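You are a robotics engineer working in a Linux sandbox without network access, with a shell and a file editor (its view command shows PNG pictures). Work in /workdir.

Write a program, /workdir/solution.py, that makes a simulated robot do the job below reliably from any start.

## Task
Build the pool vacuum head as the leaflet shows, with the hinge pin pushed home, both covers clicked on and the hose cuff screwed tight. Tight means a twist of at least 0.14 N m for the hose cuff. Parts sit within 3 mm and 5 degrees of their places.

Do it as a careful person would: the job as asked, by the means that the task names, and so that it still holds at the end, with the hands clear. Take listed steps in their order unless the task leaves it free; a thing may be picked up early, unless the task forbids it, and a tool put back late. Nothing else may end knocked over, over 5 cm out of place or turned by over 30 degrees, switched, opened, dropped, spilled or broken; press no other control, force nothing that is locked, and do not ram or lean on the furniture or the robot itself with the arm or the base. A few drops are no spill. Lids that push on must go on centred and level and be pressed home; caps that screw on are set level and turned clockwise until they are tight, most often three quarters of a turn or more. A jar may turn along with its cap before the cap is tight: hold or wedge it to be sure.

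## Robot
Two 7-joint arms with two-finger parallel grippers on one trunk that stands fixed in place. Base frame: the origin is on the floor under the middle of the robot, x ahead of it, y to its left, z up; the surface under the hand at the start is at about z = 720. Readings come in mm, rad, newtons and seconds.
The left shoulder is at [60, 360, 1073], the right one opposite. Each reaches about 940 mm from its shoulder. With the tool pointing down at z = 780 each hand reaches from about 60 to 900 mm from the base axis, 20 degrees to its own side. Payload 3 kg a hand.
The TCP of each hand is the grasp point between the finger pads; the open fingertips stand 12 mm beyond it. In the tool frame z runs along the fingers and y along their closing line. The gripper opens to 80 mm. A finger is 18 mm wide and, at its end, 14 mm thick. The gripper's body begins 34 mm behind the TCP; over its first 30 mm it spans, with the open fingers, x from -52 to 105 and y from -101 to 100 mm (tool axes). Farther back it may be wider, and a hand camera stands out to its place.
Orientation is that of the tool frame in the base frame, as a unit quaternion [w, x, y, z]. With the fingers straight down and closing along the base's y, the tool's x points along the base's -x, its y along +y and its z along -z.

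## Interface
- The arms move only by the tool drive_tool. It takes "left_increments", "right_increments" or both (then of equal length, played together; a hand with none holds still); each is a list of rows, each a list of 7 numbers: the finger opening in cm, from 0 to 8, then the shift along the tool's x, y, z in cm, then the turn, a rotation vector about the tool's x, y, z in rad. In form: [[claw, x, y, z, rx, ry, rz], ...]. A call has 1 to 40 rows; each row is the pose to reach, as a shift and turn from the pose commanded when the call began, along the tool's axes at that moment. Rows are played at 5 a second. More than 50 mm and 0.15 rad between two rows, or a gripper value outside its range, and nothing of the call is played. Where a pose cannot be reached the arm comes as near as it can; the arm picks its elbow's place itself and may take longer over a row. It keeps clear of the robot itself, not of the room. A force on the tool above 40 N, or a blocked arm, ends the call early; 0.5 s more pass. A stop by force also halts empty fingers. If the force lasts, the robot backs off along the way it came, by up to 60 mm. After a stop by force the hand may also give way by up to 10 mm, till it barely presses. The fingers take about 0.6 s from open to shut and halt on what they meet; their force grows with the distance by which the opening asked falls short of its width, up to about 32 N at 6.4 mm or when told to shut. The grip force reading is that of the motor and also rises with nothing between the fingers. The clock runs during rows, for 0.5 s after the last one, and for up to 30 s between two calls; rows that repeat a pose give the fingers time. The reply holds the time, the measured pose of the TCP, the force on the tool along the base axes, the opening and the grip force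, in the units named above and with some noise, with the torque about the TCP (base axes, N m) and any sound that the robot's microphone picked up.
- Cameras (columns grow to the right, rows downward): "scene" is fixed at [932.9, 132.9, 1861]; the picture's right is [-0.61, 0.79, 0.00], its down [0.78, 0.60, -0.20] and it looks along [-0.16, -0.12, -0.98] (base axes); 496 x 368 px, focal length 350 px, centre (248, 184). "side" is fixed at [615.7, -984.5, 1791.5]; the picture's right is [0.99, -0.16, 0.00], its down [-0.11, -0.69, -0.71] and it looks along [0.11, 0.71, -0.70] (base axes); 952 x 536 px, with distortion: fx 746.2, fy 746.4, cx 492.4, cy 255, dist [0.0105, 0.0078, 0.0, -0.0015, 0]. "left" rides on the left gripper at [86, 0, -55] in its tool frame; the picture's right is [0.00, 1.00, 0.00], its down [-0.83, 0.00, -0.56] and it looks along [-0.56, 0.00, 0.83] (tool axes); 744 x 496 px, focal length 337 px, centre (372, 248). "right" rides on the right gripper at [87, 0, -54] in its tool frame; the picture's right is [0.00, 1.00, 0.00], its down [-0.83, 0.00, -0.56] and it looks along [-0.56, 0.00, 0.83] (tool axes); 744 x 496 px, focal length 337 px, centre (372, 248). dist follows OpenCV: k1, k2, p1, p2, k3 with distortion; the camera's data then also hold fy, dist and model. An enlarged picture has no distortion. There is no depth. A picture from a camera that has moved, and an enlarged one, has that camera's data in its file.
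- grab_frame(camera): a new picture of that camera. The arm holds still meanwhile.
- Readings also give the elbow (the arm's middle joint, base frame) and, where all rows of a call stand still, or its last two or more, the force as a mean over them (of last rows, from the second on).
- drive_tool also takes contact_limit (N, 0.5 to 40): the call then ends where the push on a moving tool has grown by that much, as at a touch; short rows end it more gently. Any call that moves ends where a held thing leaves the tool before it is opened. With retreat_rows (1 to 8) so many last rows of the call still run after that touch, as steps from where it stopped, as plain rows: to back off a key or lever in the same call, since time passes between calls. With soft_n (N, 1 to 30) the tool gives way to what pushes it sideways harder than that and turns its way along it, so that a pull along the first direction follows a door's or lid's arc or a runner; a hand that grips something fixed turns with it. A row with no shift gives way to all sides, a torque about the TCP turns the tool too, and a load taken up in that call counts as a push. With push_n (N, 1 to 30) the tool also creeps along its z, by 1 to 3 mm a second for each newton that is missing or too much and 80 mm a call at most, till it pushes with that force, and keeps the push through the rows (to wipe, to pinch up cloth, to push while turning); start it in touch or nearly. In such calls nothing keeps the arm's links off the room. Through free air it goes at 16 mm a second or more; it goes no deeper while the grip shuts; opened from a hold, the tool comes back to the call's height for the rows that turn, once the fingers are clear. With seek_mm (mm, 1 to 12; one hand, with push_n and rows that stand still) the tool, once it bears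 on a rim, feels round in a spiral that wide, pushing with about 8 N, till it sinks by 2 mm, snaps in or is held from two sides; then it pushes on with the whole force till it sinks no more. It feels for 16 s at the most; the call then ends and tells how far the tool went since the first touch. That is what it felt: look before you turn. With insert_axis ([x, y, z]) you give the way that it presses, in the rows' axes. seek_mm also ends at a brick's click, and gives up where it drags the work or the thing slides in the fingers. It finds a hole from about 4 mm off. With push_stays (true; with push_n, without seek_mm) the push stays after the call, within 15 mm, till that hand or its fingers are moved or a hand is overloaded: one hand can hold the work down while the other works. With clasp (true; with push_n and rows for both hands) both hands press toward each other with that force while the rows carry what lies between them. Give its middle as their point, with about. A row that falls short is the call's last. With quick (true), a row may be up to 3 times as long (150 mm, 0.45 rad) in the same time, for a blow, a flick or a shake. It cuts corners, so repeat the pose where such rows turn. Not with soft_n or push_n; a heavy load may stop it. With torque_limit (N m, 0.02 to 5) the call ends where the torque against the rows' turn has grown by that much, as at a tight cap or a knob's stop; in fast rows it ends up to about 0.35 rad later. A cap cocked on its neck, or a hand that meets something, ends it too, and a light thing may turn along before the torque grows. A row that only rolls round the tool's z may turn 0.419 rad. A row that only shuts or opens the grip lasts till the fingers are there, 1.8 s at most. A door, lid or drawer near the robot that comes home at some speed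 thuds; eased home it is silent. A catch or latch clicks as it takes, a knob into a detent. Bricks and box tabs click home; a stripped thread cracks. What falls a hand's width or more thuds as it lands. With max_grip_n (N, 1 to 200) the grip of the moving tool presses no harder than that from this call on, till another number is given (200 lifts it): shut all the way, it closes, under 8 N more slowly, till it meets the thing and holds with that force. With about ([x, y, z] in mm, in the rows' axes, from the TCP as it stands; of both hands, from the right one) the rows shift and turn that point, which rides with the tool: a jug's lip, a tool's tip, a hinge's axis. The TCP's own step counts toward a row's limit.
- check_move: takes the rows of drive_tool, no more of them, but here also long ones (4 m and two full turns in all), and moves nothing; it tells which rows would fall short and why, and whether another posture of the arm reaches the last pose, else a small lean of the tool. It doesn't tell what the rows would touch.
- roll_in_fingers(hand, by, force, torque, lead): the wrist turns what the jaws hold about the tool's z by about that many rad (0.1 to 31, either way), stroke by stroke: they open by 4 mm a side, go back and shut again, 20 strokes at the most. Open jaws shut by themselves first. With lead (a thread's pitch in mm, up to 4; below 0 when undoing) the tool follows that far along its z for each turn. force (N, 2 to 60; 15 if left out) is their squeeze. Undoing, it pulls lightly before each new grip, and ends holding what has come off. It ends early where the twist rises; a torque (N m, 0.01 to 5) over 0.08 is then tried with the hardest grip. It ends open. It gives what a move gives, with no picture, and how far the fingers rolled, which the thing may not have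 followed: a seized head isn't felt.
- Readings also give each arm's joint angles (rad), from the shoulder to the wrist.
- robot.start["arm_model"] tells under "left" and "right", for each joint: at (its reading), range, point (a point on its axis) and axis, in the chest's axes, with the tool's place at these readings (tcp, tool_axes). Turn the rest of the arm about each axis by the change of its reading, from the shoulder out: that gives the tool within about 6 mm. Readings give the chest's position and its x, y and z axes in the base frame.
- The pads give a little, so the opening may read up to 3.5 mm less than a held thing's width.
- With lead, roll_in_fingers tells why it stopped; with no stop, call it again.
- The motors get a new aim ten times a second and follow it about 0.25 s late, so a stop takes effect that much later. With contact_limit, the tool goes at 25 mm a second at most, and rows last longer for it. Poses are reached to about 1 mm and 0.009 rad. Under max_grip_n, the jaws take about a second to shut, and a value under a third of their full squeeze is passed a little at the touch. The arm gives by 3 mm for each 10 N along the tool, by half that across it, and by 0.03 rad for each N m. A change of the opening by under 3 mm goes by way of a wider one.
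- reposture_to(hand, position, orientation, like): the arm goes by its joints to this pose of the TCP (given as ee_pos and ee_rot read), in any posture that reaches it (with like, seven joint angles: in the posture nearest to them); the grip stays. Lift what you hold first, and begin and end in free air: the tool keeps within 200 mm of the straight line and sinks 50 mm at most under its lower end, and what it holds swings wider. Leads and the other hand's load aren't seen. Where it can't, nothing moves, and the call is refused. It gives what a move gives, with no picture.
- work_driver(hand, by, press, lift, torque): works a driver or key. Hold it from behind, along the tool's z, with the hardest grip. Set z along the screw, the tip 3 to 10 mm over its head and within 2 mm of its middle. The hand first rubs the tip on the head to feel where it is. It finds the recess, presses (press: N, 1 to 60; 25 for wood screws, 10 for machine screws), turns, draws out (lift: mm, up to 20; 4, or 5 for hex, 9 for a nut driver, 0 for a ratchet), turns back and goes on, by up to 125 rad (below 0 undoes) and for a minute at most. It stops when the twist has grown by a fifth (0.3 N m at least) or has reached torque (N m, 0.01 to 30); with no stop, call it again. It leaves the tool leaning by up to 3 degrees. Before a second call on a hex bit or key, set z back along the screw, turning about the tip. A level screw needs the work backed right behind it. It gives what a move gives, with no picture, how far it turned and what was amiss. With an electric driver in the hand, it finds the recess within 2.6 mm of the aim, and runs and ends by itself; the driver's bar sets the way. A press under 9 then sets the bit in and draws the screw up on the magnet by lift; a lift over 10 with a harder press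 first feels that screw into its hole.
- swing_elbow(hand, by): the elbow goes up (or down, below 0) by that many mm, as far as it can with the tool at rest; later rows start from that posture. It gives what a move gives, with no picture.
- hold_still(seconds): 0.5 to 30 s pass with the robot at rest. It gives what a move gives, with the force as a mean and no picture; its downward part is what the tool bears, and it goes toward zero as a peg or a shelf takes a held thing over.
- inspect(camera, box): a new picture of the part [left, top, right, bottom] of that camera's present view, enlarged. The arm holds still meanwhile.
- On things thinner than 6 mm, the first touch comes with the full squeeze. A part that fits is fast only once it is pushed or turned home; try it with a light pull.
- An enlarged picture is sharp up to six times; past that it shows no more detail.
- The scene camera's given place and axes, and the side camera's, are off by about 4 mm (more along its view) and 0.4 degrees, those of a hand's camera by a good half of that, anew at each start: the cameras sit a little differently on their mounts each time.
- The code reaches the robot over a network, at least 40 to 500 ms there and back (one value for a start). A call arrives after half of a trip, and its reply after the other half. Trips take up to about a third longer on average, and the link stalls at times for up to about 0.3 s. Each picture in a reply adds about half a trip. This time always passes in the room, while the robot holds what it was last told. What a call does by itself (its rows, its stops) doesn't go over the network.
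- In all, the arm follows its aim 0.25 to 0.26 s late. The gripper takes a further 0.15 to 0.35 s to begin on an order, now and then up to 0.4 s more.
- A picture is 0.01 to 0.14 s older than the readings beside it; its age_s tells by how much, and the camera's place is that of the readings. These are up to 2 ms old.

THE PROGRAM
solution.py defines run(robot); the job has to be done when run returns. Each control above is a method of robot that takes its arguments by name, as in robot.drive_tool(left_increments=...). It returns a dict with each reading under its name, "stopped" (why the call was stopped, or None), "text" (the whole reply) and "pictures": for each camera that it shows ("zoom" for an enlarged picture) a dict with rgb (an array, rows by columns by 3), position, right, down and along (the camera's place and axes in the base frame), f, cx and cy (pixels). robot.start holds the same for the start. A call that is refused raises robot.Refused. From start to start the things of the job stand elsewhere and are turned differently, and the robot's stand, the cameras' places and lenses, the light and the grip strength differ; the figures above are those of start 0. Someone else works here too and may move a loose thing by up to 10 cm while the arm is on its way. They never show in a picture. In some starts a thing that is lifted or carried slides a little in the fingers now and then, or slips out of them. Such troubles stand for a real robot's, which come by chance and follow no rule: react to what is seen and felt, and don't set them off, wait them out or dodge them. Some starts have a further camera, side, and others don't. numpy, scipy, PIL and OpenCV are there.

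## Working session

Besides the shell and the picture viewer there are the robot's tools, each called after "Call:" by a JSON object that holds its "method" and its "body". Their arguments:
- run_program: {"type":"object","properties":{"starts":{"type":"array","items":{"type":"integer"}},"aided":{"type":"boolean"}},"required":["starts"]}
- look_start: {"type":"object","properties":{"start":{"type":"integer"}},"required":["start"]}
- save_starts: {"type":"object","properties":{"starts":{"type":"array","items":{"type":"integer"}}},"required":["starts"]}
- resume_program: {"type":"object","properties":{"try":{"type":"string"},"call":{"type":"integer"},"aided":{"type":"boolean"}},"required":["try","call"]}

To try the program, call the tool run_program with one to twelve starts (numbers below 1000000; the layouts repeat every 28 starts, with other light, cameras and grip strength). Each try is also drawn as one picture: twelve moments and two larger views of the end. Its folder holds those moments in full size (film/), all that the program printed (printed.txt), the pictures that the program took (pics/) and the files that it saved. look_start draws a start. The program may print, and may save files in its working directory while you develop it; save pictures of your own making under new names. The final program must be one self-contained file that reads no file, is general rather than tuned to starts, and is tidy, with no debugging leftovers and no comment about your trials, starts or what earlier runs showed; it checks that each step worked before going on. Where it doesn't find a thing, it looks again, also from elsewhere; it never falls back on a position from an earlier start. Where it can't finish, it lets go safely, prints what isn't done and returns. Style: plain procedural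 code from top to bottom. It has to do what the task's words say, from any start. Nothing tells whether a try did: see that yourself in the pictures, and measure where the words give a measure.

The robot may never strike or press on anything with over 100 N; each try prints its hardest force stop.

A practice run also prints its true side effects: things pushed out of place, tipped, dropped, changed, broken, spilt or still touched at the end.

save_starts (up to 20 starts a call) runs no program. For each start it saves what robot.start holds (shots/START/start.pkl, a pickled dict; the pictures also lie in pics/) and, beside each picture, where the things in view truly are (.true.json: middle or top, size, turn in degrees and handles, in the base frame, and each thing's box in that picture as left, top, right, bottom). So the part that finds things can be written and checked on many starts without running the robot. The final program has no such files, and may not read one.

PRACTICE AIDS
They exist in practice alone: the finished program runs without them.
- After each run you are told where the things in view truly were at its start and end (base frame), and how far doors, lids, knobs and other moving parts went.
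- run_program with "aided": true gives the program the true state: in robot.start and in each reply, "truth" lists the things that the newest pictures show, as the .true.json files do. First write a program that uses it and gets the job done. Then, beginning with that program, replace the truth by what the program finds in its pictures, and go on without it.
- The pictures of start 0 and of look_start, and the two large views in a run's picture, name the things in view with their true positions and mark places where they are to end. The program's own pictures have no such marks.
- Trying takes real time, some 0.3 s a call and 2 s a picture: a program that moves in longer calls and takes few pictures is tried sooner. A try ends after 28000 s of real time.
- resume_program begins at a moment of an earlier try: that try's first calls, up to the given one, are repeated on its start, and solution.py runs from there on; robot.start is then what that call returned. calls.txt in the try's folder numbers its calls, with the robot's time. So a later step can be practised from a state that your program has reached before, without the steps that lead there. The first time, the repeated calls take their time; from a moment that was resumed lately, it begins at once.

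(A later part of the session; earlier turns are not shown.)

```bash
cd /workdir; for d in runs/033_*/; do echo "== $d"; cat $d/drops.txt 2>/dev/null; done; wc -l src/*.py; cat dev/exp_drop.py
```

```text
== runs/033_start0/
tilted upright 4/17 [ 867. -389.  828.] [array([ 869., -379.,  748.])]
  recovered 0 
tilted upright 5/22 [ 864. -380.  838.] [array([ 850., -379.,  752.])]
  recovered 0 
low tilted 0/12 [ 848. -379.  812.] [array([ 825., -401.,  738.])]
  recovered 1 
across plate 9/13 [702.  26. 835.] [array([697.,  43., 753.])]
  recovered 1 
== runs/033_start1/
across plate 11/14 [ 628. -132.  836.] [array([ 642., -137.,  759.])]
  recovered 0 
now plate 5/16 [629. -51. 837.] [array([657., -70., 755.])]
  recovered 1 
tilted tilted 8/18 [ 780. -315.  836.] [array([ 784., -265.,  738.])]
  recovered 1 
low upright 19/20 [719.  93. 814.] [array([718.,  94., 743.])]
  recovered 1 
now far 5/12 [748.  56. 835.] [array([970.,  71., 742.])]
  recovered 0 
low upright 8/15 [769. -68. 809.] [array([ 772., -115.,  742.])]
  recovered 0 
low tilted 10/12 [ 716. -107.  815.] [array([ 764., -198.,  738.])]
  recovered 2 
now tilted 15/27 [ 763. -103.  836.] [array([842., -88., 738.])]
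  NOT recovered 5 [array([ 894., -220.,  748.]), array([ 876., -277.,  748.]), array([966., -98., 738.]), array([970.,  71., 742.])]
== runs/033_start10/
tilted upright 8/21 [ 827. -270.  838.] [array([ 820., -228.,  748.]), array([ 835., -272.,  745.]), array([ 915., -196.,  738.])]
  recovered 1 
across tilted 4/9 [ 702. -208.  835.] [array([ 743., -216.,  738.]), array([ 981., -165.,  738.])]
  recovered 1 
tilted plate 16/18 [713.  87. 836.] [array([688.,  60., 756.]), array([ 984., -164.,  738.])]
  NOT recovered 0 [array([ 809., -185.,  748.]), array([ 818., -221.,  748.]), array([688.,  60., 756.]), array([ 984., -164.,  738.])]
== runs/033_start11/
now upright 1/17 [ 849. -380.  837.] [array([ 851., -381.,  748.])]
  recovered 0 
low upright 3/16 [ 819. -280.  814.] [array([ 695., -269.,  742.])]
  recovered 1 
now plate 9/15 [692. -43. 837.] [array([689., -45., 752.])]
  NOT recovered 5 [array([ 873., -199.,  748.]), array([ 866., -259.,  748.]), array([ 856., -318.,  748.]), array([689., -45., 752.])]
== runs/033_start13/
across upright 7/17 [ 792. -168.  836.] [array([ 811., -119.,  742.])]
  recovered 0 
low upright 14/16 [ 712. -108.  801.] [array([ 875., -142.,  742.])]
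  recovered 0 
low tilted 12/26 [793. -27. 829.] [array([838., -39., 738.])]
  NOT recovered 5 [array([ 908., -192.,  748.]), array([ 891., -249.,  748.]), array([ 871., -306.,  748.]), array([812., -97., 738.])]
== runs/033_start15/
now upright 5/12 [ 794. -250.  835.] [array([ 786., -271.,  742.])]
  recovered 0 
tilted tilted 5/14 [ 784. -272.  836.] [array([ 784., -243.,  738.])]
  recovered 5 
now tilted 5/18 [ 742. -195.  836.] [array([ 802., -216.,  738.])]
  recovered 1 
low plate 8/12 [640.  31. 827.] [array([631.,  41., 753.])]
  NOT recovered 5 [array([ 855., -185.,  748.]), array([ 856., -245.,  748.]), array([ 855., -305.,  748.]), array([631.,  41., 753.])]
== runs/033_start2/
now gone 7/12 [ 753. -208.  837.] [array([325.,  62.,  18.])]
  recovered 0 
low upright 0/11 [ 836. -332.  816.] [array([ 835., -331.,  748.])]
  recovered 0 
tilted upright 1/15 [ 833. -331.  800.] [array([ 834., -325.,  748.]), array([325.,  95.,  18.])]
  recovered 0 
low upright 0/14 [ 832. -327.  819.] [array([ 833., -319.,  748.]), array([325., 120.,  18.])]
  recovered 0 
across plate 11/13 [ 597. -107.  837.] [array([ 622., -111.,  756.]), array([325., 148.,  18.])]
  recovered 0 
now upright 1/13 [ 834. -337.  837.] [array([ 836., -334.,  748.]), array([325., 177.,  18.])]
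  recovered 0 
tilted plate 18/21 [629.  62. 836.] [array([661.,  79., 753.]), array([325., 204.,  18.])]
  recovered 1 
now plate 8/12 [631. 117. 835.] [array([660., 108., 752.]), array([325., 258.,  18.])]
  recovered 1 
tilted tilted 3/11 [690. 207. 816.] [array([691., 239., 738.]), array([326., 292.,  18.])]
  recovered 2 
across plate 9/14 [624. -47. 836.] [array([637., -11., 756.]), array([326., 292.,  18.])]
  recovered 0 
across plate 1/18 [636.  -7. 834.] [array([645.,  -6., 756.]), array([326., 292.,  18.])]
  recovered 0 
across plate 0/7 [647.  -7. 835.] [array([649., -10., 756.]), array([326., 292.,  18.])]
  recovered 0 
tilted upright 8/14 [ 782. -257.  836.] [array([ 718., -261.,  742.]), array([326., 292.,  18.])]
  recovered 0 
now plate 7/12 [730. -54. 836.] [array([ 729., -101.,  752.]), array([326., 292.,  18.])]
  recovered 3 
low tilted 18/26 [ 730. -110.  802.] [array([ 796., -160.,  738.]), array([326., 292.,  18.])]
  recovered 1 
now far 29/33 [722.  57. 836.] [array([940.,  40., 742.]), array([326., 292.,  18.])]
  recovered 0 
now tilted 11/14 [725.  52. 836.] [array([829.,  -4., 738.]), array([326., 292.,  18.])]
  NOT recovered 5 [array([ 809., -214.,  748.]), array([930., -42., 738.]), array([940.,  40., 742.]), array([326., 292.,  18.])]
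== runs/033_start3/
tilted plate 13/22 [ 711. -121.  836.] [array([660., -77., 760.])]
  recovered 0 
now plate 9/20 [687.   7. 836.] [array([725.,  29., 752.])]
  NOT recovered 5 [array([ 847., -189.,  748.]), array([ 841., -248.,  748.]), array([ 833., -308.,  748.]), array([808.,  71., 742.])]
== runs/033_start5/
low far 8/16 [758. -75. 799.] [array([909., -47., 738.])]
  recovered 0 
low upright 0/14 [ 829. -287.  818.] [array([ 845., -266.,  752.])]
  recovered 1 
now upright 12/13 [ 609. -107.  816.] [array([ 609., -107.,  743.]), array([ 923., -104.,  738.])]
  recovered 1 
now upright 1/18 [ 835. -348.  836.] [array([ 832., -349.,  748.]), array([ 936., -153.,  738.])]
  recovered 0 
now upright 5/13 [ 742. -252.  836.] [array([ 740., -263.,  742.]), array([ 943., -181.,  738.])]
  NOT recovered 5 [array([ 827., -167.,  748.]), array([ 830., -227.,  748.]), array([ 660., -245.,  742.]), array([ 974., -297.,  738.])]
== runs/033_start6/
tilted plate 17/19 [711.  92. 837.] [array([712., 100., 761.])]
  recovered 1 
low tilted 3/5 [708. 112. 804.] [array([714., 213., 738.])]
  recovered 1 
now plate 6/16 [653.  94. 835.] [array([662., 122., 760.])]
  recovered 0 
tilted plate 12/19 [697. -10. 832.] [array([701.,  31., 756.])]
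  recovered 1 
tilted upright 14/15 [ 606. -107.  819.] [array([820.,  90., 742.])]
  recovered 0 
== runs/033_start7/
now upright 2/18 [ 822. -372.  837.] [array([ 829., -407.,  748.])]
  recovered 0 
low gone 12/13 [ 602. -110.  815.] [array([ 217., -146.,   22.])]
  recovered 0 
low upright 5/16 [ 742. -190.  794.] [array([ 732., -204.,  742.])]
  recovered 0 
now tilted 5/19 [ 776. -284.  836.] [array([ 709., -293.,  738.])]
  recovered 1 
across upright 8/14 [ 688. -219.  835.] [array([ 708., -180.,  742.])]
  recovered 0 
tilted upright 6/21 [ 821. -316.  836.] [array([ 826., -336.,  748.])]
  recovered 0 
tilted upright 2/15 [ 825. -336.  810.] [array([ 826., -333.,  748.])]
  recovered 0 
tilted plate 18/23 [643.  -3. 836.] [array([658.,  31., 757.])]
  recovered 1 
low plate 8/9 [ 711. -111.  812.] [array([ 711., -102.,  761.])]
  recovered 1 
tilted tilted 11/15 [ 744. -171.  836.] [array([ 737., -229.,  738.])]
  recovered 1 
now upright 6/14 [ 729. -273.  835.] [array([ 712., -294.,  742.])]
  recovered 1 
low upright 5/11 [ 711. -222.  782.] [array([ 727., -244.,  742.])]
  recovered 0 
now tilted 4/11 [ 785. -258.  835.] [array([ 699., -273.,  738.])]
  recovered 1 
across tilted 13/17 [726.  28. 834.] [array([827., 102., 738.])]
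  recovered 1 
tilted tilted 10/12 [599.  90. 836.] [array([649., 199., 738.])]
  recovered 1 
low plate 5/7 [601.  90. 814.] [array([646., 122., 756.])]
  recovered 0 
now upright 7/11 [ 743. -168.  836.] [array([ 734., -189.,  742.])]
  recovered 0 
across upright 2/13 [ 823. -377.  836.] [array([ 831., -396.,  748.])]
  recovered 0 
now tilted 10/29 [ 789. -265.  835.] [array([ 661., -227.,  738.])]
  recovered 1 
low tilted 16/30 [760. -98. 784.] [array([802., -93., 738.])]
  recovered 1 
across gone 3/11 [ 800. -286.  835.] [array([ -319., -1455.,    22.])]
  recovered 0 
tilted upright 10/22 [ 793. -241.  836.] [array([ 777., -327.,  742.])]
  recovered 0 
across upright 7/13 [ 694. -206.  837.] [array([ 702., -181.,  742.])]
  recovered 0 
now upright 12/17 [733.  -2. 835.] [array([ 762., -113.,  742.])]
  recovered 0 
now upright 17/18 [707.  91. 813.] [array([709.,  91., 743.])]
  recovered 1 
across plate 7/8 [600.  87. 814.] [array([636.,  90., 756.])]
  recovered 0 
low plate 4/14 [626.  87. 800.] [array([630.,  90., 756.])]
  recovered 0 
now upright 5/30 [ 817. -363.  837.] [array([ 827., -301.,  745.])]
  recovered 1 
across upright 8/13 [ 671. -181.  834.] [array([ 689., -181.,  742.])]
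  recovered 0 
tilted upright 5/18 [ 836. -409.  836.] [array([ 792., -522.,  742.])]
  NOT recovered 0 [array([ 822., -225.,  748.]), array([ 792., -522.,  742.]), array([ -319., -1455.,    22.]), array([ 217., -147.,   22.])]
== runs/033_start9/
tilted upright 5/19 [ 874. -395.  837.] [array([ 875., -388.,  748.])]
  recovered 0 
tilted upright 5/22 [ 872. -390.  837.] [array([ 872., -382.,  748.])]
  recovered 0 
  331 src/a_shapes.py
  332 src/b_see.py
  141 src/c_move.py
  271 src/d_find.py
  153 src/e_plan.py
  384 src/f_do.py
 1612 total

# ---- experiment: where does a wheel end if it falls at a uniformly random point of the carry?
def _note(*a):
    print(*a, file=open('drops.txt', 'a'), flush=True); _log('NOTE', *a)
def _wheels_true(job):
    return [np.array(t['centre']) for t in job['robot'].grab_frame(camera='scene')['truth'] if t['name'] == 'vacuum head wheel']
def _low_way(job, hand, start, goal):
    thing = things_on(job, hand)[0]
    cloud = cloud_of(others_than(job, thing) + job['rest']); tree = KDTree(cloud[:, :2])
    own = np.vstack([hand_shape(24)['skin'], hand_shape(24)['points'], carry(thing['place'], SHAPES[thing['kind']]['points'][::5])])
    own = own[own[:, 2] > -60]
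    poses = []
    for pose in glide(job, hand, start, goal, 18):
        pts = carry(pose, own); need = job['table'] + 14 - pts[:, 2].min()
        for p, near in zip(pts, tree.query_ball_point(pts[:, :2], 14)):
            if near: need = max(need, cloud[near, 2].max() + 8 - p[2])
        poses.append(raised(pose, max(need, start[2, 3] - pose[2, 3])))
    z = np.array([p[2, 3] for p in poses]); z = np.max(z[None] - 18 * np.maximum(abs(np.arange(len(z))[:, None] - np.arange(len(z))) - 1, 0), 1)
    poses = [raised(p, h - p[2, 3]) for p, h in zip(poses, z)]
    corners = [start, raised(start, poses[0][2, 3] - start[2, 3] + 0.1), *poses[1::2], goal]
    return [pose for a, b in zip(corners, corners[1:]) if apart(a, b).max() > 0.01 for pose in glide(job, hand, a, b, 45)]
def _path(job, hand, start, goal, how):
    if how == 'low': return _low_way(job, hand, start, goal)
    if how == 'now': return way_over(job, hand, start, goal)[:-2]
    if how == 'across':
        sign = -1 if wrist_roll(job, hand, start)[1] > 0 else 1
        a, b = (frame(p[:3, 3], turn(Z, 90 * sign) @ p[:3, :3]) for p in (start, goal))
        move(job, hand, a)
        return way_over(job, hand, a, b)[:-2]
    if how == 'tilted':
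        a, b = (frame(p[:3, 3], turn(X, 35) @ p[:3, :3]) for p in (start, goal))
        a = lifted_clear(job, hand, a)
        return glide(job, hand, start, a, 45) + way_over(job, hand, a, b)[:-2]
def _reach(p): return min(np.linalg.norm(p - (60, 360 * s, 1073)) for s in (1, -1))
def build(job):
    find_all(job)
    job['rest'] = [('rest', on_table(job, *stance(pose))) for kind, pose in others_than(job, None) if kind == 'wheel']
    shift_plate(job); find_all(job); calibrate(job, 'right'); assemble(job, 'pin')
    homes = sorted([t['place'] for t in job['things'] if t['kind'] == 'wheel'], key=lambda p: p[1, 3])
    def at_home(p): return [k for k, h in enumerate(homes) if np.linalg.norm(p[:2] - h[:2, 3]) < 12]
    lost = []
    for n in range(40):
        if COUNTS['wheel'] == 0 or _time.time() - _S['t0'] > _LIMIT: break
        seat = SEATS['wheel'][_rng.integers(4)]; got = None
        for attempt in range(6):
            try: find_all(job)
            except Unfinished: break
            wheels = sorted([t for t in job['things'] if t['kind'] == 'wheel'], key=lambda t: (bool(at_home(middle_of(job, t))), middle_of(job, t)[1]))
            w = wheels[0]
            plan = plan_move(job, w, pose_of(job, job['plate']) @ frame(seat + RELEASE['wheel']), GRIPS['wheel'], 3 * attempt)
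            if not plan: make_way(job, w, 3 * attempt)
            elif not grasp(job, plan): survey(job)
            elif lift(job, plan): got = plan; break
            else: give_up(job, plan)
        if n: _note('  recovered' if got else '  NOT recovered', attempt, _wheels_true(job) if not got else '')
        if not got: return
        hand = plan['hand']
        taken = sum([at_home(middle_of(job, t)) for t in job['things'] if t['kind'] == 'wheel' and t is not w], [])
        free = [k for k in range(4) if k not in taken]
        start = raised(homes[free[_rng.integers(len(free))]] @ frame((0, 0, 19), DOWN), 16)
        start = min((start, start @ spin(Z, 180)), key=lambda p: apart(p, job['aim'][hand])[1])
        if hand != 'right' or strain(job, hand, start) > 30: start = job['aim'][hand]
        if apart(start, job['aim'][hand])[0] > 15: travel(job, hand, start)
        if not holding(job, plan): forget(job, w); continue
        how = _HOW[_rng.integers(len(_HOW))]
        path = _path(job, hand, job['aim'][hand], tool_for(job, plan, seat, ENTRY['wheel'] + 20 * Z), how)
        k = _rng.integers(len(path)); rows = rows_for(job, hand, (path + path[-1:] * 3)[:k + 6])
        for r in rows[hand + '_increments'][max(0, k - 1):]: r[0] = 4.0
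        job['reading'] = job['robot'].drive_tool(**rows); job['gap'][hand] = 40
        job['aim'][hand] = job['tool'][hand] = tool_pose(job['reading'], hand)
        forget(job, w); move(job, hand, raised(job['aim'][hand], 40)); park(job, hand)
        known = [middle_of(job, t) for t in job['things'] if t['kind'] == 'wheel'] + lost
        new = [p for p in _wheels_true(job) if all(np.linalg.norm(p - q) > 12 for q in known)]
        verdict = 'gone' if not new or new[0][2] < 720 else 'far' if _reach(new[0]) > 950 else 'plate' if over_plate(job, new[0]) and new[0][2] > 744 else 'tilted' if new[0][2] < 740.5 else 'upright'
        _note(how, verdict, '%d/%d' % (k, len(path)), path[k][:3, 3].round(), new)
        if verdict in ('gone', 'far'): COUNTS['wheel'] -= 1; lost += new[:1]
_ff = find_tumbled
def find_tumbled(job, kind, spot, guesses=()):
    if _reach(np.asarray(spot)) < 965: _ff(job, kind, spot, guesses)
```

```bash
cd /workdir; cat src/a_shapes.py src/b_see.py
```

```text
"""Builds the pool vacuum head as its leaflet shows.

Lengths are in mm and angles in degrees. A pose is a 4 x 4 matrix, in the base frame unless said otherwise.
Parts are found by their colour and outline, and measured by fitting their edges to the hand cameras' pictures.
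"""
from bisect import insort
from contextlib import suppress
from functools import lru_cache
from itertools import product

import cv2
import numpy as np
from scipy.ndimage import gaussian_filter1d
from scipy.spatial import ConvexHull, KDTree
from scipy.spatial.transform import Rotation

X, Y, Z = np.eye(3)
LEVEL = np.eye(3)
DOWN = np.diag([-1.0, 1.0, -1.0])
SIDE = {'left': 1, 'right': -1}


# ---------------------------------------------------------------- Frames

def turn(axis, degrees=1):
    return Rotation.from_rotvec(np.asarray(axis, float) * np.radians(degrees)).as_matrix()


def frame(position=(0, 0, 0), rotation=LEVEL):
    pose = np.eye(4)
    pose[:3, :3], pose[:3, 3] = rotation, position
    return pose


def spin(axis, degrees):
    return frame(rotation=turn(axis, degrees))


def raised(pose, height):
    return frame(height * Z) @ pose


def carry(pose, points):
    return np.asarray(points, float) @ pose[:3, :3].T + pose[:3, 3]


def inverse(pose):
    return frame(-pose[:3, :3].T @ pose[:3, 3], pose[:3, :3].T)


def unit(vectors):
    return vectors / (np.linalg.norm(vectors, axis=-1, keepdims=True) + 1e-12)


def offset(start, end):
    """The shift and the rotation vector that lead from one pose to another, along the axes of the first."""
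    step = inverse(start) @ end
    return np.r_[step[:3, 3], Rotation.from_matrix(step[:3, :3]).as_rotvec(degrees=True)]


def nudged(pose, step):
    return pose @ frame(step[:3], turn(step[3:]))


def apart(start, end):
    """The distance and the angle between two poses."""
    return np.linalg.norm(offset(start, end).reshape(2, 3), axis=1)


# ---------------------------------------------------------------- Shapes: convex pieces, and points along their edges

def new_shape(spacing):
    return {'spacing': spacing, 'points': [], 'tangents': [], 'cones': [], 'hulls': []}


def add_line(shape, a, b):
    count = max(1, round(np.linalg.norm(b - a) / shape['spacing']))
    shape['points'] += list(a + np.outer((np.arange(count) + 0.5) / count, b - a))
    shape['tangents'] += [unit(b - a)] * count


def add_loop(shape, corners):
    for a, b in zip(corners, np.roll(corners, 1, 0)):
        add_line(shape, a, b)


def spokes(axis, count):
    first = unit(np.cross(axis, Z if abs(axis[2]) < 0.9 else X))
    angles = np.arange(count) * 2 * np.pi / count
    return np.outer(np.cos(angles), first) + np.outer(np.sin(angles), np.cross(axis, first))


def add_ring(shape, centre, axis, radius):
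    out = spokes(axis, max(8, round(2 * np.pi * radius / shape['spacing'])))
    shape['points'] += list(np.asarray(centre) + radius * out)
    shape['tangents'] += list(np.cross(axis, out))


def add_prism(shape, corners, sweep, edges=True):
    corners = np.asarray(corners, float)
    shape['hulls'].append(np.vstack([corners, corners + sweep]))
    if edges:
        add_loop(shape, corners)
        add_loop(shape, corners + sweep)
        for corner in corners:
            add_line(shape, corner, corner + sweep)


def rectangle(x0, x1, y0, y1, z):
    return np.array([[x0, y0, z], [x1, y0, z], [x1, y1, z], [x0, y1, z]], float)


def add_box(shape, x0, x1, y0, y1, z0, z1, edges=True):
    add_prism(shape, rectangle(x0, x1, y0, y1, z0), (z1 - z0) * Z, edges)


def add_lathe(shape, origin, axis, profile):
    """A round piece; the profile lists (distance along the axis, radius)."""
    for along, radius in profile:
        add_ring(shape, origin + along * axis, axis, radius)
    for (t0, r0), (t1, r1) in zip(profile, profile[1:]):
        if t1 > t0:
            a, b, out = origin + t0 * axis, origin + t1 * axis, spokes(axis, 16)
            shape['cones'].append((a, b, r0, r1))
            shape['hulls'].append(np.vstack([a + r0 * out, b + r1 * out]))


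def add_sheet(shape, half_x, half_y, corner, z0, z1, windows):
    """A flat piece with round corners and a grid of windows (x0, x1, y0, y1)."""
    quarter = [(half_x - corner + corner * np.cos(a), half_y - corner + corner * np.sin(a))
               for a in np.linspace(0, np.pi / 2, 5)]
    half = quarter + [(-x, y) for x, y in quarter[::-1]]
    rim = half + [(-x, -y) for x, y in half]
    for z in (z0, z1):
        add_loop(shape, np.array([(x, y, z) for x, y in rim]))
        for window in windows:
            add_loop(shape, rectangle(*window, z))
    xs = [-half_x, *sorted({x for window in windows for x in window[:2]}), half_x]
    ys = [-half_y, *sorted({y for window in windows for y in window[2:]}), half_y]
    for y0, y1 in zip(ys[::2], ys[1::2]):
        corners = [(x, y) for x, y in rim if y0 - 0.01 < y < y1 + 0.01]
        corners += [(x, y) for x in (-half_x, half_x) for y in (y0, y1) if abs(y) < half_y]
        add_prism(shape, [(x, y, z0) for x, y in corners], (z1 - z0) * Z, False)
    for (y0, y1), (x0, x1) in product(zip(ys[1::2], ys[2::2]), zip(xs[::2], xs[1::2])):
        add_box(shape, x0, x1, y0, y1, z0, z1, False)


def finish(shape):
    """Adds the pieces' bounding planes, their corners and a skin of points on their faces."""
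    chance = np.random.default_rng(0)
    hulls = [ConvexHull(corners) for corners in shape['hulls']]
    triangles = np.vstack([hull.points[hull.simplices] for hull in hulls])
    areas = np.linalg.norm(np.cross(triangles[:, 1] - triangles[:, 0], triangles[:, 2] - triangles[:, 0]), axis=1) / 2
    chosen = triangles[chance.choice(len(areas), int(areas.sum() / (2 * shape['spacing']) ** 2), p=areas / areas.sum())]
    shape['skin'] = np.einsum('nk,nkj->nj', chance.dirichlet((1, 1, 1), len(chosen)), chosen)
    shape['planes'] = [np.unique(hull.equations.round(4), axis=0) for hull in hulls]
    shape['points'], shape['tangents'] = np.array(shape['points']), np.array(shape['tangents'])
    shape['corners'] = np.vstack(shape['hulls'])
    shape['middle'] = (shape['corners'].min(0) + shape['corners'].max(0)) / 2
    shape['radius'] = np.linalg.norm(shape['corners'] - shape['middle'], axis=1).max()
    return shape


def plate_shape():
    """The origin is on the table under the middle; x runs from the port to the handle's rest."""
    shape, top = new_shape(3), 14.1
    slots = list(product((-55, 55), (-100, 100)))
    add_sheet(shape, 90, 150, 14, 9.3, top, [(x - 23.6, x + 23.6, y - 11.3, y + 11.3) for x, y in slots])
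    prong = [(4.6, top), (17.75, top), (12, 31.9), (6.25, 31.9), (4.6, 28.8)]
    for (x, y), side in product(slots, (-1, 1)):
        add_box(shape, x - 4.6, x + 4.6, y + side * 11.3, y + side * 18, top, 18.5)
        for end in (-1, 1):
            add_prism(shape, [(x + end * along, y + side * 11.3, z) for along, z in prong], side * 6.7 * Y)
    for y in (-131, -69, 69, 131):
        for side in (-1, 1):
            add_box(shape, -31.7, 31.7, y + side * 11, y + side * 13.65, top, 19.9, False)
            add_box(shape, side * 29, side * 31.7, y - 13.65, y + 13.65, top, 19.9, False)
        for z, (half_x, half_y) in product((top, 19.9), ((29, 11), (31.7, 13.65))):
            add_loop(shape, rectangle(-half_x, half_x, y - half_y, y + half_y, z))
    for peg in ((-60, -67, 0), (60, -133, 0), (60, 67, 0), (-60, 133, 0)):
        add_lathe(shape, peg, Z, [(top, 6.45), (32.1, 6.45), (32.1, 3.95), (41, 3.95), (44.9, 2.2)])
    add_lathe(shape, (-52, 0, 0), Z, [(top, 21), (29.7, 21), (29.7, 17.76), (41.2, 17.76), (41.2, 14.5)])
    add_lathe(shape, (0, 0, 46.2), Y, [(-18.5, 4.5), (-18.5, 12), (-11, 12)])
    add_lathe(shape, (0, 0, 46.2), Y, [(11, 12), (21.7, 12)])
    for side in (-1, 1):
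        add_box(shape, -11.8, 11.8, side * 11, side * 18.5, top, 44, False)
        add_box(shape, 78.4, 87.7, side * 14.7, side * 19.3, top, 43.9)
    add_box(shape, -14.3, 11.7, -11, 11, top, 34.9)
    add_box(shape, -14.3, -12, -11, 11, 34.9, 41, False)
    add_box(shape, 78.4, 87.7, -14.7, 14.7, top, 32.3)
    return finish(shape)


def handle_shape():
    """The origin is the middle of the eye; x runs along the tube and y through the eye."""
    shape = new_shape(2)
    add_lathe(shape, (0, 0, 0), Y, [(-10, 6.2), (-10, 11), (10, 11), (10, 6.2)])
    add_box(shape, 7, 34, -10, 10, -6.5, 6.5)
    add_lathe(shape, (0, 0, 0), X, [(28, 9), (40, 13.5), (103, 13.5), (128, 13.5)])
    return finish(shape)


def pin_shape():
    """The origin is where the head meets the shaft, which runs along y."""
    shape = new_shape(1.5)
    add_lathe(shape, (0, 0, 0), Y, [(-24, 9.2), (-22.3, 10.4), (0, 10.4), (0, 3.9), (32, 3.9), (35, 2.3)])
    return finish(shape)


def wheel_shape():
    shape = new_shape(2)
    half = [(8, 22), (10, 20), (10, 16), (10, 4), (19, 4)]
    add_lathe(shape, (0, 0, 0), Y, [(-along, radius) for along, radius in half[::-1]] + half)
    return finish(shape)


def weight_shape():
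    shape = new_shape(2)
    add_box(shape, -27.8, 27.8, -9.8, 9.8, -7.8, 7.8)
    return finish(shape)


def cover_shape():
    """The origin is the middle of the underside."""
    shape = new_shape(3)
    add_sheet(shape, 86, 46, 9.5, 0, 4, [(x - 22.5, x + 22.5, -11.6, 11.6) for x in (-55, 55)])
    for end in (-1, 1):
        add_ring(shape, (end * 60, -end * 33, 4), Z, 4.7)
    add_box(shape, -21.5, 21.5, -7, 7, 4, 21)
    return finish(shape)


def cuff_shape():
    """The origin is the middle of the nut's mouth."""
    shape = new_shape(2)
    add_lathe(shape, (0, 0, 0), Z, [(0, 23), (17.5, 23), (17.5, 19), (45, 19.3), (56, 19), (56, 15.45)])
    return finish(shape)


def rest_shape():
    """The length of the wooden rest that lies under one wheel."""
    shape = new_shape(1.5)
    add_box(shape, -26, 26, -30, 30, 0, 10)
    return finish(shape)


@lru_cache
def hand_shape(gap):
    """The gripper in its tool frame: fingers, body, the box on its back, camera and wrist."""
    shape = new_shape(20)
    for side in (-1, 1):
        add_box(shape, -9, 9, side * gap / 2, side * (gap / 2 + 14), -10, 12)
        root = [(6, -8), (14, -4), (28, -27), (28, -40), (12, -40)]
        add_prism(shape, [(-10.5, side * (gap / 2 + out), z) for out, z in root], 21 * X)
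    add_box(shape, -24, 24, -101, 101, -105, -35)
    add_box(shape, -53, -24, -19, 19, -105, -48)
    add_prism(shape, [(24, -15, -90), (96, -15, -45), (107, -15, -67), (24, -15, -110)], 30 * Y)
    add_box(shape, -50, 50, -90, 90, -240, -105)
    return finish(shape)


SHAPES = {'plate': plate_shape(), 'handle': handle_shape(), 'pin': pin_shape(), 'wheel': wheel_shape(),
          'weight': weight_shape(), 'cover': cover_shape(), 'cuff': cuff_shape(), 'rest': rest_shape()}


# ---------------------------------------------------------------- What the leaflet and the parts' shapes tell

def grips(point, width, depths, pitches, bearings=(LEVEL,), cost=0.0):
    """Ways to hold a part: (cost, tool pose in the part's frame, width between the pads)."""
    return [(cost + k / 2, frame(point, bearing @ turn(Y, -pitch) @ DOWN) @ frame((0, 0, -depth)), width)
            for k, depth in enumerate(depths) for pitch in pitches for bearing in bearings]


def rolled(step, flip):
    return [turn(X, roll) @ turn(Z, flip) for roll in range(-90, 90, step)]


def twins(*turns):
    """The turns that leave a part looking the same, from (axis, number of steps round it)."""
    found = np.eye(4)[None]
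    for axis, count in turns:
        found = np.array([spin(axis, 360 * k / count) @ twin for k in range(count) for twin in found])
    return found


# The seats on the plate, in the leaflet's order.
SEATS = {'handle': [(0, 0, 46.2)],
         'pin': [(0, -19, 46.2)],
         'wheel': [(55, 100, 22.6), (55, -100, 22.6), (-55, 100, 22.6), (-55, -100, 22.6)],
         'weight': [(0, -131, 22), (0, -69, 22), (0, 69, 22), (0, 131, 22)],
         'cover': [(0, -100, 32.1), (0, 100, 32.1)],
         'cuff': [(-52, 0, 37.2)]}
# From its seat: where a part starts its way in, and where it is let go.
ENTRY = {'handle': 26 * Z, 'pin': -40 * Y, 'wheel': 33 * Z, 'weight': 9 * Z, 'cover': 16 * Z, 'cuff': 8 * Z}
RELEASE = {'handle': 0 * Z, 'pin': 0 * Y, 'wheel': 5.5 * Z, 'weight': 2.5 * Z, 'cover': 0 * Z, 'cuff': 0 * Z}
# Going in: how far past that place the hand aims, the force that stops it, and how far short the seat holds the part.
PRESS = {'handle': (1, 4, 2), 'pin': (1, 5, 22), 'wheel': (0, 4, 3), 'weight': (0, 4, 1.8), 'cover': (5, 10, 7),
         'cuff': (2, 4, 1.8)}
THREAD = 7   # how far the cuff sinks as it is screwed on
PRESSED = ('pin', 'cover')
TWINS = {'plate': twins(), 'handle': twins((X, 2)), 'pin': twins((Y, 90)), 'wheel': twins((Y, 45), (Z, 2)),
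         'weight': twins((X, 2), (Z, 2)), 'cover': twins((Z, 2)), 'cuff': twins((Z, 24))}
AXES = {'pin': Y, 'wheel': Y, 'cuff': Z}
GRIPS = {
    'plate': grips((0, 1.6, 46.2), 40.4, (3,), range(-40, 41, 10), [LEVEL, turn(Z, 180)]),
    'pinned plate': grips((0, -10.6, 46.2), 64.8, (3, 7), range(-40, 41, 10), [LEVEL, turn(Z, 180)]),
    'handle': grips((57, 0, 0), 27, (4.5, 7), range(-20, 21, 10), rolled(6, 0))
    + grips((57, 0, 0), 27, (4.5, 7), range(-20, 21, 10), rolled(6, 180), cost=3),
    'pin': grips((0, -12, 0), 20.6, (5, 7, 9), (-10, 0, 10), [turn(Z, 90)])
    + grips((0, -12, 0), 20.6, (5, 7, 9), (-10, 0, 10), [turn(Z, -90)], cost=4),
    'wheel': grips((0, 0, 0), 20, (19,), (0,)),
    'weight': grips((0, 0, 0), 20, (11,), range(-25, 26, 5))
    + grips((0, 0, 0), 56, (11, 5), range(-25, 26, 5), [turn(Z, 90)], cost=3),
    'cover': grips((0, 0, 20.5), 14, (0,), range(-25, 26, 5)),
    'cuff': grips((0, 0, 43), 38, (0,), range(-20, 21, 10))}
# Further ways to hold a part, good only for setting it aside.
SPARE_GRIPS = {
    'handle': [grip for along in (57, 100) for grip in
               grips((along, 0, 0), 27, (4.5, 8), range(-40, 41, 20), rolled(10, 0) + rolled(10, 180), cost=2)],
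    'pin': [grip for along, width, cost in ((-12, 20.6, 2), (14, 8, 5), (28, 8, 5)) for grip in
            grips((0, along, 0), width, (5, 9), range(-90, 91, 15), [turn(Z, 90), turn(Z, -90)], cost)]
    + [grip for aside in (-5, 0, 5) for grip in grips((aside, 5.5, 0), 59, (5,), (0,), [LEVEL, turn(Z, 180)], 8)],
    'wheel': grips((0, 0, 0), 20, (24,), (0,)) + grips((0, 0, 0), 44, (0, 7), range(-80, 81, 10), [turn(Z, 90)], 3),
    'weight': [grip for along in (-18, 0, 18) for width, roll in ((20, 0), (16, 90)) for grip in
               grips((along, 0, 0), width, (11, 14), range(-90, 90, 10), [turn(X, roll)])]
    + grips((0, 0, 0), 56, (11, 5), range(-90, 90, 5), [turn(Z, 90)], cost=3),
    'cover': grips((-12, 0, 20.5), 14, (0,), range(-50, 51, 5), [LEVEL, turn(Z, 180)]),
    'cuff': [grip for height, width in ((43, 38), (30, 38), (9, 46)) for grip in
             grips((0, 0, height), width, (0, 6), range(-180, 180, 15), cost=2)]}
# The turn on the table after which a part looks the same.
PERIODS = {'plate': 360, 'handle': 360, 'pin': 360, 'wheel': 180, 'weight': 180, 'cover': 180, 'cuff': 1}
< truncated lines 332-399 >
...cture, shape, pose, pieces=None):
    image = np.zeros(picture['size'][::-1], np.uint8)
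    for corners in shape['hulls'][:pieces]:
        pixels = (project(picture, carry(pose, corners)) * 8).round().astype(np.int32)
        cv2.fillConvexPoly(image, cv2.convexHull(pixels), 1, shift=3)
    return image


def hidden(shape, pose, eye, points, margin, pieces=None):
    """Which points a shape, grown by the margin, hides from the eye."""
    back = inverse(pose)
    eye = carry(back, eye)
    rays = carry(back, points) - eye
    near = np.linalg.norm(np.cross(unit(rays), shape['middle'] - eye), axis=1) < shape['radius'] + 2
    behind = np.zeros(len(points), bool)
    for planes in shape['planes'][:pieces] if near.any() else ():
        rate = planes[:, :3] @ rays[near].T
        cut = (margin - planes[:, :3] @ eye - planes[:, 3])[:, None] / np.where(rate == 0, 1e-12, rate)
        way_in, way_out = np.where(rate < 0, cut, 0).max(0), np.where(rate >= 0, cut, 1).min(0)
        behind[near] |= np.maximum(way_in, 0) < np.minimum(way_out, 1)
    return behind


def in_sight(picture, points, others):
    """Which points lie in the picture with neither the gripper nor another thing before them."""
    pixels, eye = project(picture, points), picture['camera'][:3, 3]
    keep = ((pixels > 4) & (pixels < picture['size'] - 5)).all(1)
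    keep[keep] = ~hidden(picture['gripper'], picture['tool'], eye, points[keep], 1.0, 4)
    for kind, pose in others:
        keep[keep] = ~hidden(SHAPES[kind], pose, eye, points[keep], 0.5)
    return keep


def visible_edges(picture, kind, pose, others):
    """Points and tangents, in the part's frame, of the creases and outlines that the picture should show."""
    shape, eye = SHAPES[kind], carry(inverse(pose), picture['camera'][:3, 3])
    edges = {'spacing': shape['spacing'], 'points': [], 'tangents': []}
    for a, b, r0, r1 in shape['cones']:
        axis = unit(b - a)
        along = (eye - a) @ axis
        across = eye - a - along * axis
        cosine = (r0 + (r1 - r0) * along / np.linalg.norm(b - a)) / (np.linalg.norm(across) + 1e-9)
        for sign in (-1, 1) if abs(cosine) < 0.98 else ():
            out = cosine * unit(across) + sign * np.sqrt(1 - cosine ** 2) * np.cross(axis, unit(across))
            add_line(edges, a + r0 * out, b + r1 * out)
    points, tangents = (np.vstack([shape[key], *edges[key]]) for key in ('points', 'tangents'))
    keep = abs(np.sum(unit(points - eye) * tangents, 1)) < 0.95
    keep[keep] = in_sight(picture, carry(pose, points[keep]), others)
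    keep[keep] = ~hidden(shape, np.eye(4), eye, points[keep], -0.12)
    return points[keep], tangents[keep]


def edge_motion(picture, pose, centre, points, tangents):
    """The edge points' pixels and normals, and how far each moves along its normal as the part or the camera moves.

    The part moves along and about the axes of the centre frame; the camera along and about its own.
    """
    places, camera = carry(pose, points), picture['camera']
    pixels = project(picture, places)
    normals = unit(project(picture, carry(pose, points + 0.1 * tangents)) - pixels)[:, ::-1] * (1, -1)
    pull = np.stack([np.sum((project(picture, places + 0.01 * axis) - pixels) * normals, 1) * 100 for axis in LEVEL], 1)
    rates = [np.c_[pull @ about[:3, :3], np.radians(np.cross(places - about[:3, 3], pull)) @ about[:3, :3]]
             for about in (centre, camera)]
    return pixels, normals, rates[0], -rates[1]


def edge_strength(picture, kind, pixels, normals, offsets):
    """The contrast at these offsets along each normal, where the part's colour is close by."""
    pitch = offsets[1] - offsets[0]
    spots = (pixels[:, None] + offsets[:, None] * normals[:, None]).astype(np.float32)
    along = (normals[:, None, ::-1] * (1, -1)).astype(np.float32)
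    profile = sum(cv2.remap(picture['colour'], spots + slide * along, None, cv2.INTER_LINEAR,
                            borderMode=cv2.BORDER_REPLICATE) for slide in range(-2, 3)) / 5
    rise = gaussian_filter1d(profile, 0.6 / pitch + 0.2, axis=1, order=1, mode='nearest') / pitch
    allowed = cv2.dilate(picture['maybe'][kind].astype(np.uint8), np.ones((5, 5)))
    return np.linalg.norm(rise, axis=2) / (profile[..., 0] + 30) * cv2.remap(allowed, spots, None, cv2.INTER_NEAREST)


def crests(strength):
    """How clear an edge each local maximum of the contrast is, from 0 to 1."""
    top = (strength >= np.roll(strength, 1, 1)) & (strength > np.roll(strength, -1, 1))
    top[:, [0, -1]] = False
    return top * np.clip((strength - 0.01) / (strength + 0.03), 0, 1)


def nearest_edges(picture, kind, pixels, normals, reach):
    """For each model point: how far off along its normal the likeliest edge is, and how clear that is."""
    offsets = np.arange(-reach - 2, reach + 2.1, 0.5)
    strength = edge_strength(picture, kind, pixels, normals, offsets)
    clear = crests(strength)
    best = (clear * np.exp(-(offsets / reach) ** 2)).argmax(1).clip(1, len(offsets) - 2)
    rows = np.arange(len(best))
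    left, top, right = (strength[rows, best + k] for k in (-1, 0, 1))
    fine = np.clip((right - left) / np.maximum(2 * top - left - right, 1e-9), -1, 1) / 4
    return offsets[best] + fine, clear[rows, best]


def centre_frame(kind, pose, axes):
    return frame(carry(pose, SHAPES[kind]['middle']), axes)


def untwisted(kind, pose, like):
    """A round part's pose, turned about its own axis so that it is nearest to another."""
    if kind not in AXES:
        return pose
    old, new = like[:3, :3] @ AXES[kind], pose[:3, :3] @ AXES[kind]
    angle = np.degrees(np.arctan2(np.linalg.norm(np.cross(old, new)), old @ new))
    return frame(pose[:3, 3], turn(unit(np.cross(old, new)), angle) @ like[:3, :3])


def slide_to_edges(pictures, kind, pose, spread, others, axes):
    """Tries many poses within the spread, from coarse to fine, and keeps the one with the most edges under it."""
    chance = np.random.default_rng(0)
    for scale in (1, 0.4, 0.15):
        steps = np.vstack([np.zeros(6), chance.normal(size=(2000, 6))])
        merit = -0.004 * scale * np.sum(steps ** 2, 1)
        steps = steps * spread * scale
        centre = centre_frame(kind, pose, axes)
        for picture in pictures:
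            points, tangents = visible_edges(picture, kind, pose, others)
            if len(points) > 10:
                some = chance.permutation(len(points))[:400]
                pixels, normals, rates, _ = edge_motion(picture, pose, centre, points[some], tangents[some])
                moves = steps @ rates.T
                reach = int(np.clip(3 * moves.std(), 4, 60))
                clear = crests(edge_strength(picture, kind, pixels, normals, np.arange(-reach, reach + 1.0)))
                blur = max(0.8, reach / 16)
                clear = np.minimum(gaussian_filter1d(clear, blur, axis=1) * 2.5 * blur, 1)
                merit += clear[np.arange(len(some)), (moves.round().astype(int) + reach).clip(0, 2 * reach)].mean(1)
        pose = nudged(centre, steps[merit.argmax()]) @ inverse(centre) @ pose
    return pose


def fit_edges(pictures, kind, pose, spread, others, axes=LEVEL, mount_spread=(1e-4,) * 6):
    """Fits a part's pose, and if asked the camera's mount, to the pictures' edges. Also gives the share that match.

    The spread tells how far off the pose may be, along and about the given axes.
    """
    first = pose
    pose = slide_to_edges(pictures, kind, pose, np.array(spread), others, axes)
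    stiffness = 1 / np.r_[spread, mount_spread] ** 2
    for reach in (4, 3, 2, 2):
        centre = centre_frame(kind, pose, axes)
        moved = np.r_[offset(centre_frame(kind, first, axes), pose @ inverse(first) @ centre_frame(kind, first, axes)),
                      np.zeros(6)]
        rows = [np.zeros((0, 14))]
        for picture in pictures:
            points, tangents = visible_edges(picture, kind, pose, others)
            if len(points):
                pixels, normals, *rates = edge_motion(picture, pose, centre, points, tangents)
                grain = max(1, BEVEL * picture['f'] / np.linalg.norm(centre[:3, 3] - picture['camera'][:3, 3]))
                gaps, clear = nearest_edges(picture, kind, pixels, normals, round(reach * grain))
                rows.append(np.c_[np.column_stack([*rates, gaps]) / grain, clear])
        rows = np.vstack(rows)
        if len(rows) < 20:
            return first, 0.0
        rates, gaps, clear, step = rows[:, :12], rows[:, 12], rows[:, 13], np.zeros(12)
        for _ in range(6):
            trust = 0.3 * clear / (1 + (4 * (gaps - rates @ step) / reach) ** 2)
            step = np.linalg.solve((rates.T * trust) @ rates + np.diag(stiffness),
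                                   (rates.T * trust) @ gaps - stiffness * moved)
        pose = nudged(centre, step[:6]) @ inverse(centre) @ pose
        for picture in pictures:
            picture['camera'] = nudged(picture['camera'], step[6:])
    return untwisted(kind, pose, first), np.mean((abs(gaps - rates @ step) < 1.0) & (clear > 0.15))


def colour_share(picture, kind, pose, others):
    """The share of the part's visible surface that may have its colour in the picture."""
    points = carry(pose, SHAPES[kind]['skin'][:300])
    pixels = project(picture, points[in_sight(picture, points, others)]).round().astype(int)
    return picture['maybe'][kind][pixels[:, 1], pixels[:, 0]].mean() if len(pixels) > 10 else 0.0


def resting(kind, rotation, spot, floor):
    """The part's pose when it lies on a floor, turned like this, with its middle over the spot."""
    shape = SHAPES[kind]
    lowest = 0 if kind == 'plate' else (shape['corners'] @ rotation[2]).min()
    return frame([*(spot[:2] - rotation[:2] @ shape['middle']), floor - lowest], rotation)


def guess_poses(picture, kind, mask, floor):
    """Slides the outline of the part, lying level, over the patches of a mask. Gives (match, pose) where it fits."""
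    shape, guesses = SHAPES[kind], []
    lying = [resting(kind, turn(Z, yaw), np.zeros(2), floor) for yaw in range(0, PERIODS[kind], 10)]
    middles = [carry(pose, shape['middle']) for pose in lying]
    mask = cv2.morphologyEx(mask.astype(np.uint8), cv2.MORPH_OPEN, np.ones((3, 3)))
    _, labels, boxes, seeds = cv2.connectedComponentsWithStats(cv2.dilate(mask, np.ones((5, 5))))
    for label, ((x, y, wide, high, area), seed) in list(enumerate(zip(boxes, seeds)))[1:]:
        matches, pad = [], picture['size'].max()
        patch = np.pad((mask * (labels == label)).astype(np.float32), pad)
        for pose, middle in zip(lying, middles):
            drawn = outline(picture, shape, frame(on_level(picture, seed, middle[2]) - middle) @ pose)
            if not 0 < 0.4 * drawn.sum() < area:
                break
            rim = max(2, round(np.sqrt(drawn.sum()) / 8))
            grown = cv2.dilate(drawn, np.ones((2 * rim + 1,) * 2))
            left, top, w, h = cv2.boundingRect(grown)
            inside, around = (image[top:top + h, left:left + w].astype(np.float32) for image in (drawn, grown - drawn))
            left, top = pad + x + left - round(seed[0]), pad + y + top - round(seed[1])
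            matches.append(cv2.matchTemplate(patch[top:top + high + h - 1, left:left + wide + w - 1],
                                             inside / inside.sum() - around / max(around.sum(), 1), cv2.TM_CCORR))
        matches = np.array(matches)
        for _ in range(6 if len(matches) else 0):
            k, row, column = np.unravel_index(matches.argmax(), matches.shape)
            if matches[k, row, column] < 0.45:
                break
            spot = on_level(picture, np.array([x + column, y + row]), middles[k][2])
            guesses.append((matches[k, row, column], frame(spot - middles[k]) @ lying[k]))
            size = int(0.6 * shape['radius'] * picture['f'] / np.linalg.norm(spot - picture['camera'][:3, 3]))
            alike = [apart(lying[k], pose)[1] < 50 for pose in lying[:len(matches)]]
            matches[alike, max(0, row - size):row + size, max(0, column - size):column + size] = 0
    return guesses


def support(pictures, votes, points):
    """How well each set of points agrees with the pictures' votes, from -1 to 1."""
    total = 0
    for picture, vote in zip(pictures, votes):
        column, row = np.moveaxis(project(picture, points).round().astype(int).clip(0, picture['size'] - 1), -1, 0)
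        total = total + vote[row, column].mean(-1)
    return total / len(pictures)


def likely_spots(pictures, votes, table, spacing):
    """The points over the table at which the pictures' votes meet, the likeliest first."""
    near, far = WORK_AREA[0] + 20, WORK_AREA[2] - 20
    grid = np.mgrid[near[0]:far[0]:6, near[1]:far[1]:6, table + 8:table + 70:8].reshape(3, -1).T
    grid, spots = grid[headroom(grid, table) > 0], []
    scores = support(pictures, [cv2.GaussianBlur(vote, (0, 0), 4) for vote in votes], grid[:, None])
    scores -= (grid[:, 2] - table) / 500
    while len(spots) < 5 and scores.max() > 0.05:
        spots.append(grid[scores.argmax()])
        scores[np.linalg.norm(grid - spots[-1], axis=1) < spacing] = -1
    return spots


def twin_angles(kind, rotations, like):
    """The angle from each rotation to the nearest one in which the part looks as it does in another."""
    traces = np.einsum('...ij,kij->...k', rotations, like @ TWINS[kind][:, :3, :3])
    return np.degrees(np.arccos(np.clip((traces.max(-1) - 1) / 2, -1, 1)))


def tumbled_poses(pictures, votes, kind, spot, table):
    """Lets many random poses near a spot climb toward the pictures' votes. Gives the best that differ."""
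    shape, chance, count = SHAPES[kind], np.random.default_rng(0), 300
    points = shape['skin'][:80] - shape['middle']
    middles, rotations = spot + chance.normal(size=(count, 3)) * 10, Rotation.random(count, chance).as_matrix()
    merits = np.full(count, -9.0)
    for size in np.geomspace(1, 0.08, 120):
        new_middles = middles + chance.normal(size=(count, 3)) * size * shape['radius'] / 4
        new_rotations = turn(chance.normal(size=(count, 3)), size * 20) @ rotations
        placed = points @ new_rotations.transpose(0, 2, 1) + new_middles[:, None]
        lowest = new_middles[:, 2] + (new_rotations[:, 2] @ (shape['corners'] - shape['middle']).T).min(1)
        merit = support(pictures, votes, placed) - np.maximum(table - lowest, 0) / 20
        if kind == 'cover':   # it falls flat, and would look much the same upside down
            merit -= new_rotations[:, 2, 2] < 0.3
        better = merit > merits
        middles[better], rotations[better], merits[better] = new_middles[better], new_rotations[better], merit[better]
    poses, best = [], merits.max()
    while len(poses) < 8 and merits.max() > max(0.1, best - 0.25):
        k = merits.argmax()
        poses.append(frame(middles[k] - rotations[k] @ shape['middle'], rotations[k]))
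        merits[twin_angles(kind, rotations, rotations[k]) < 20] = -9
    return poses
```

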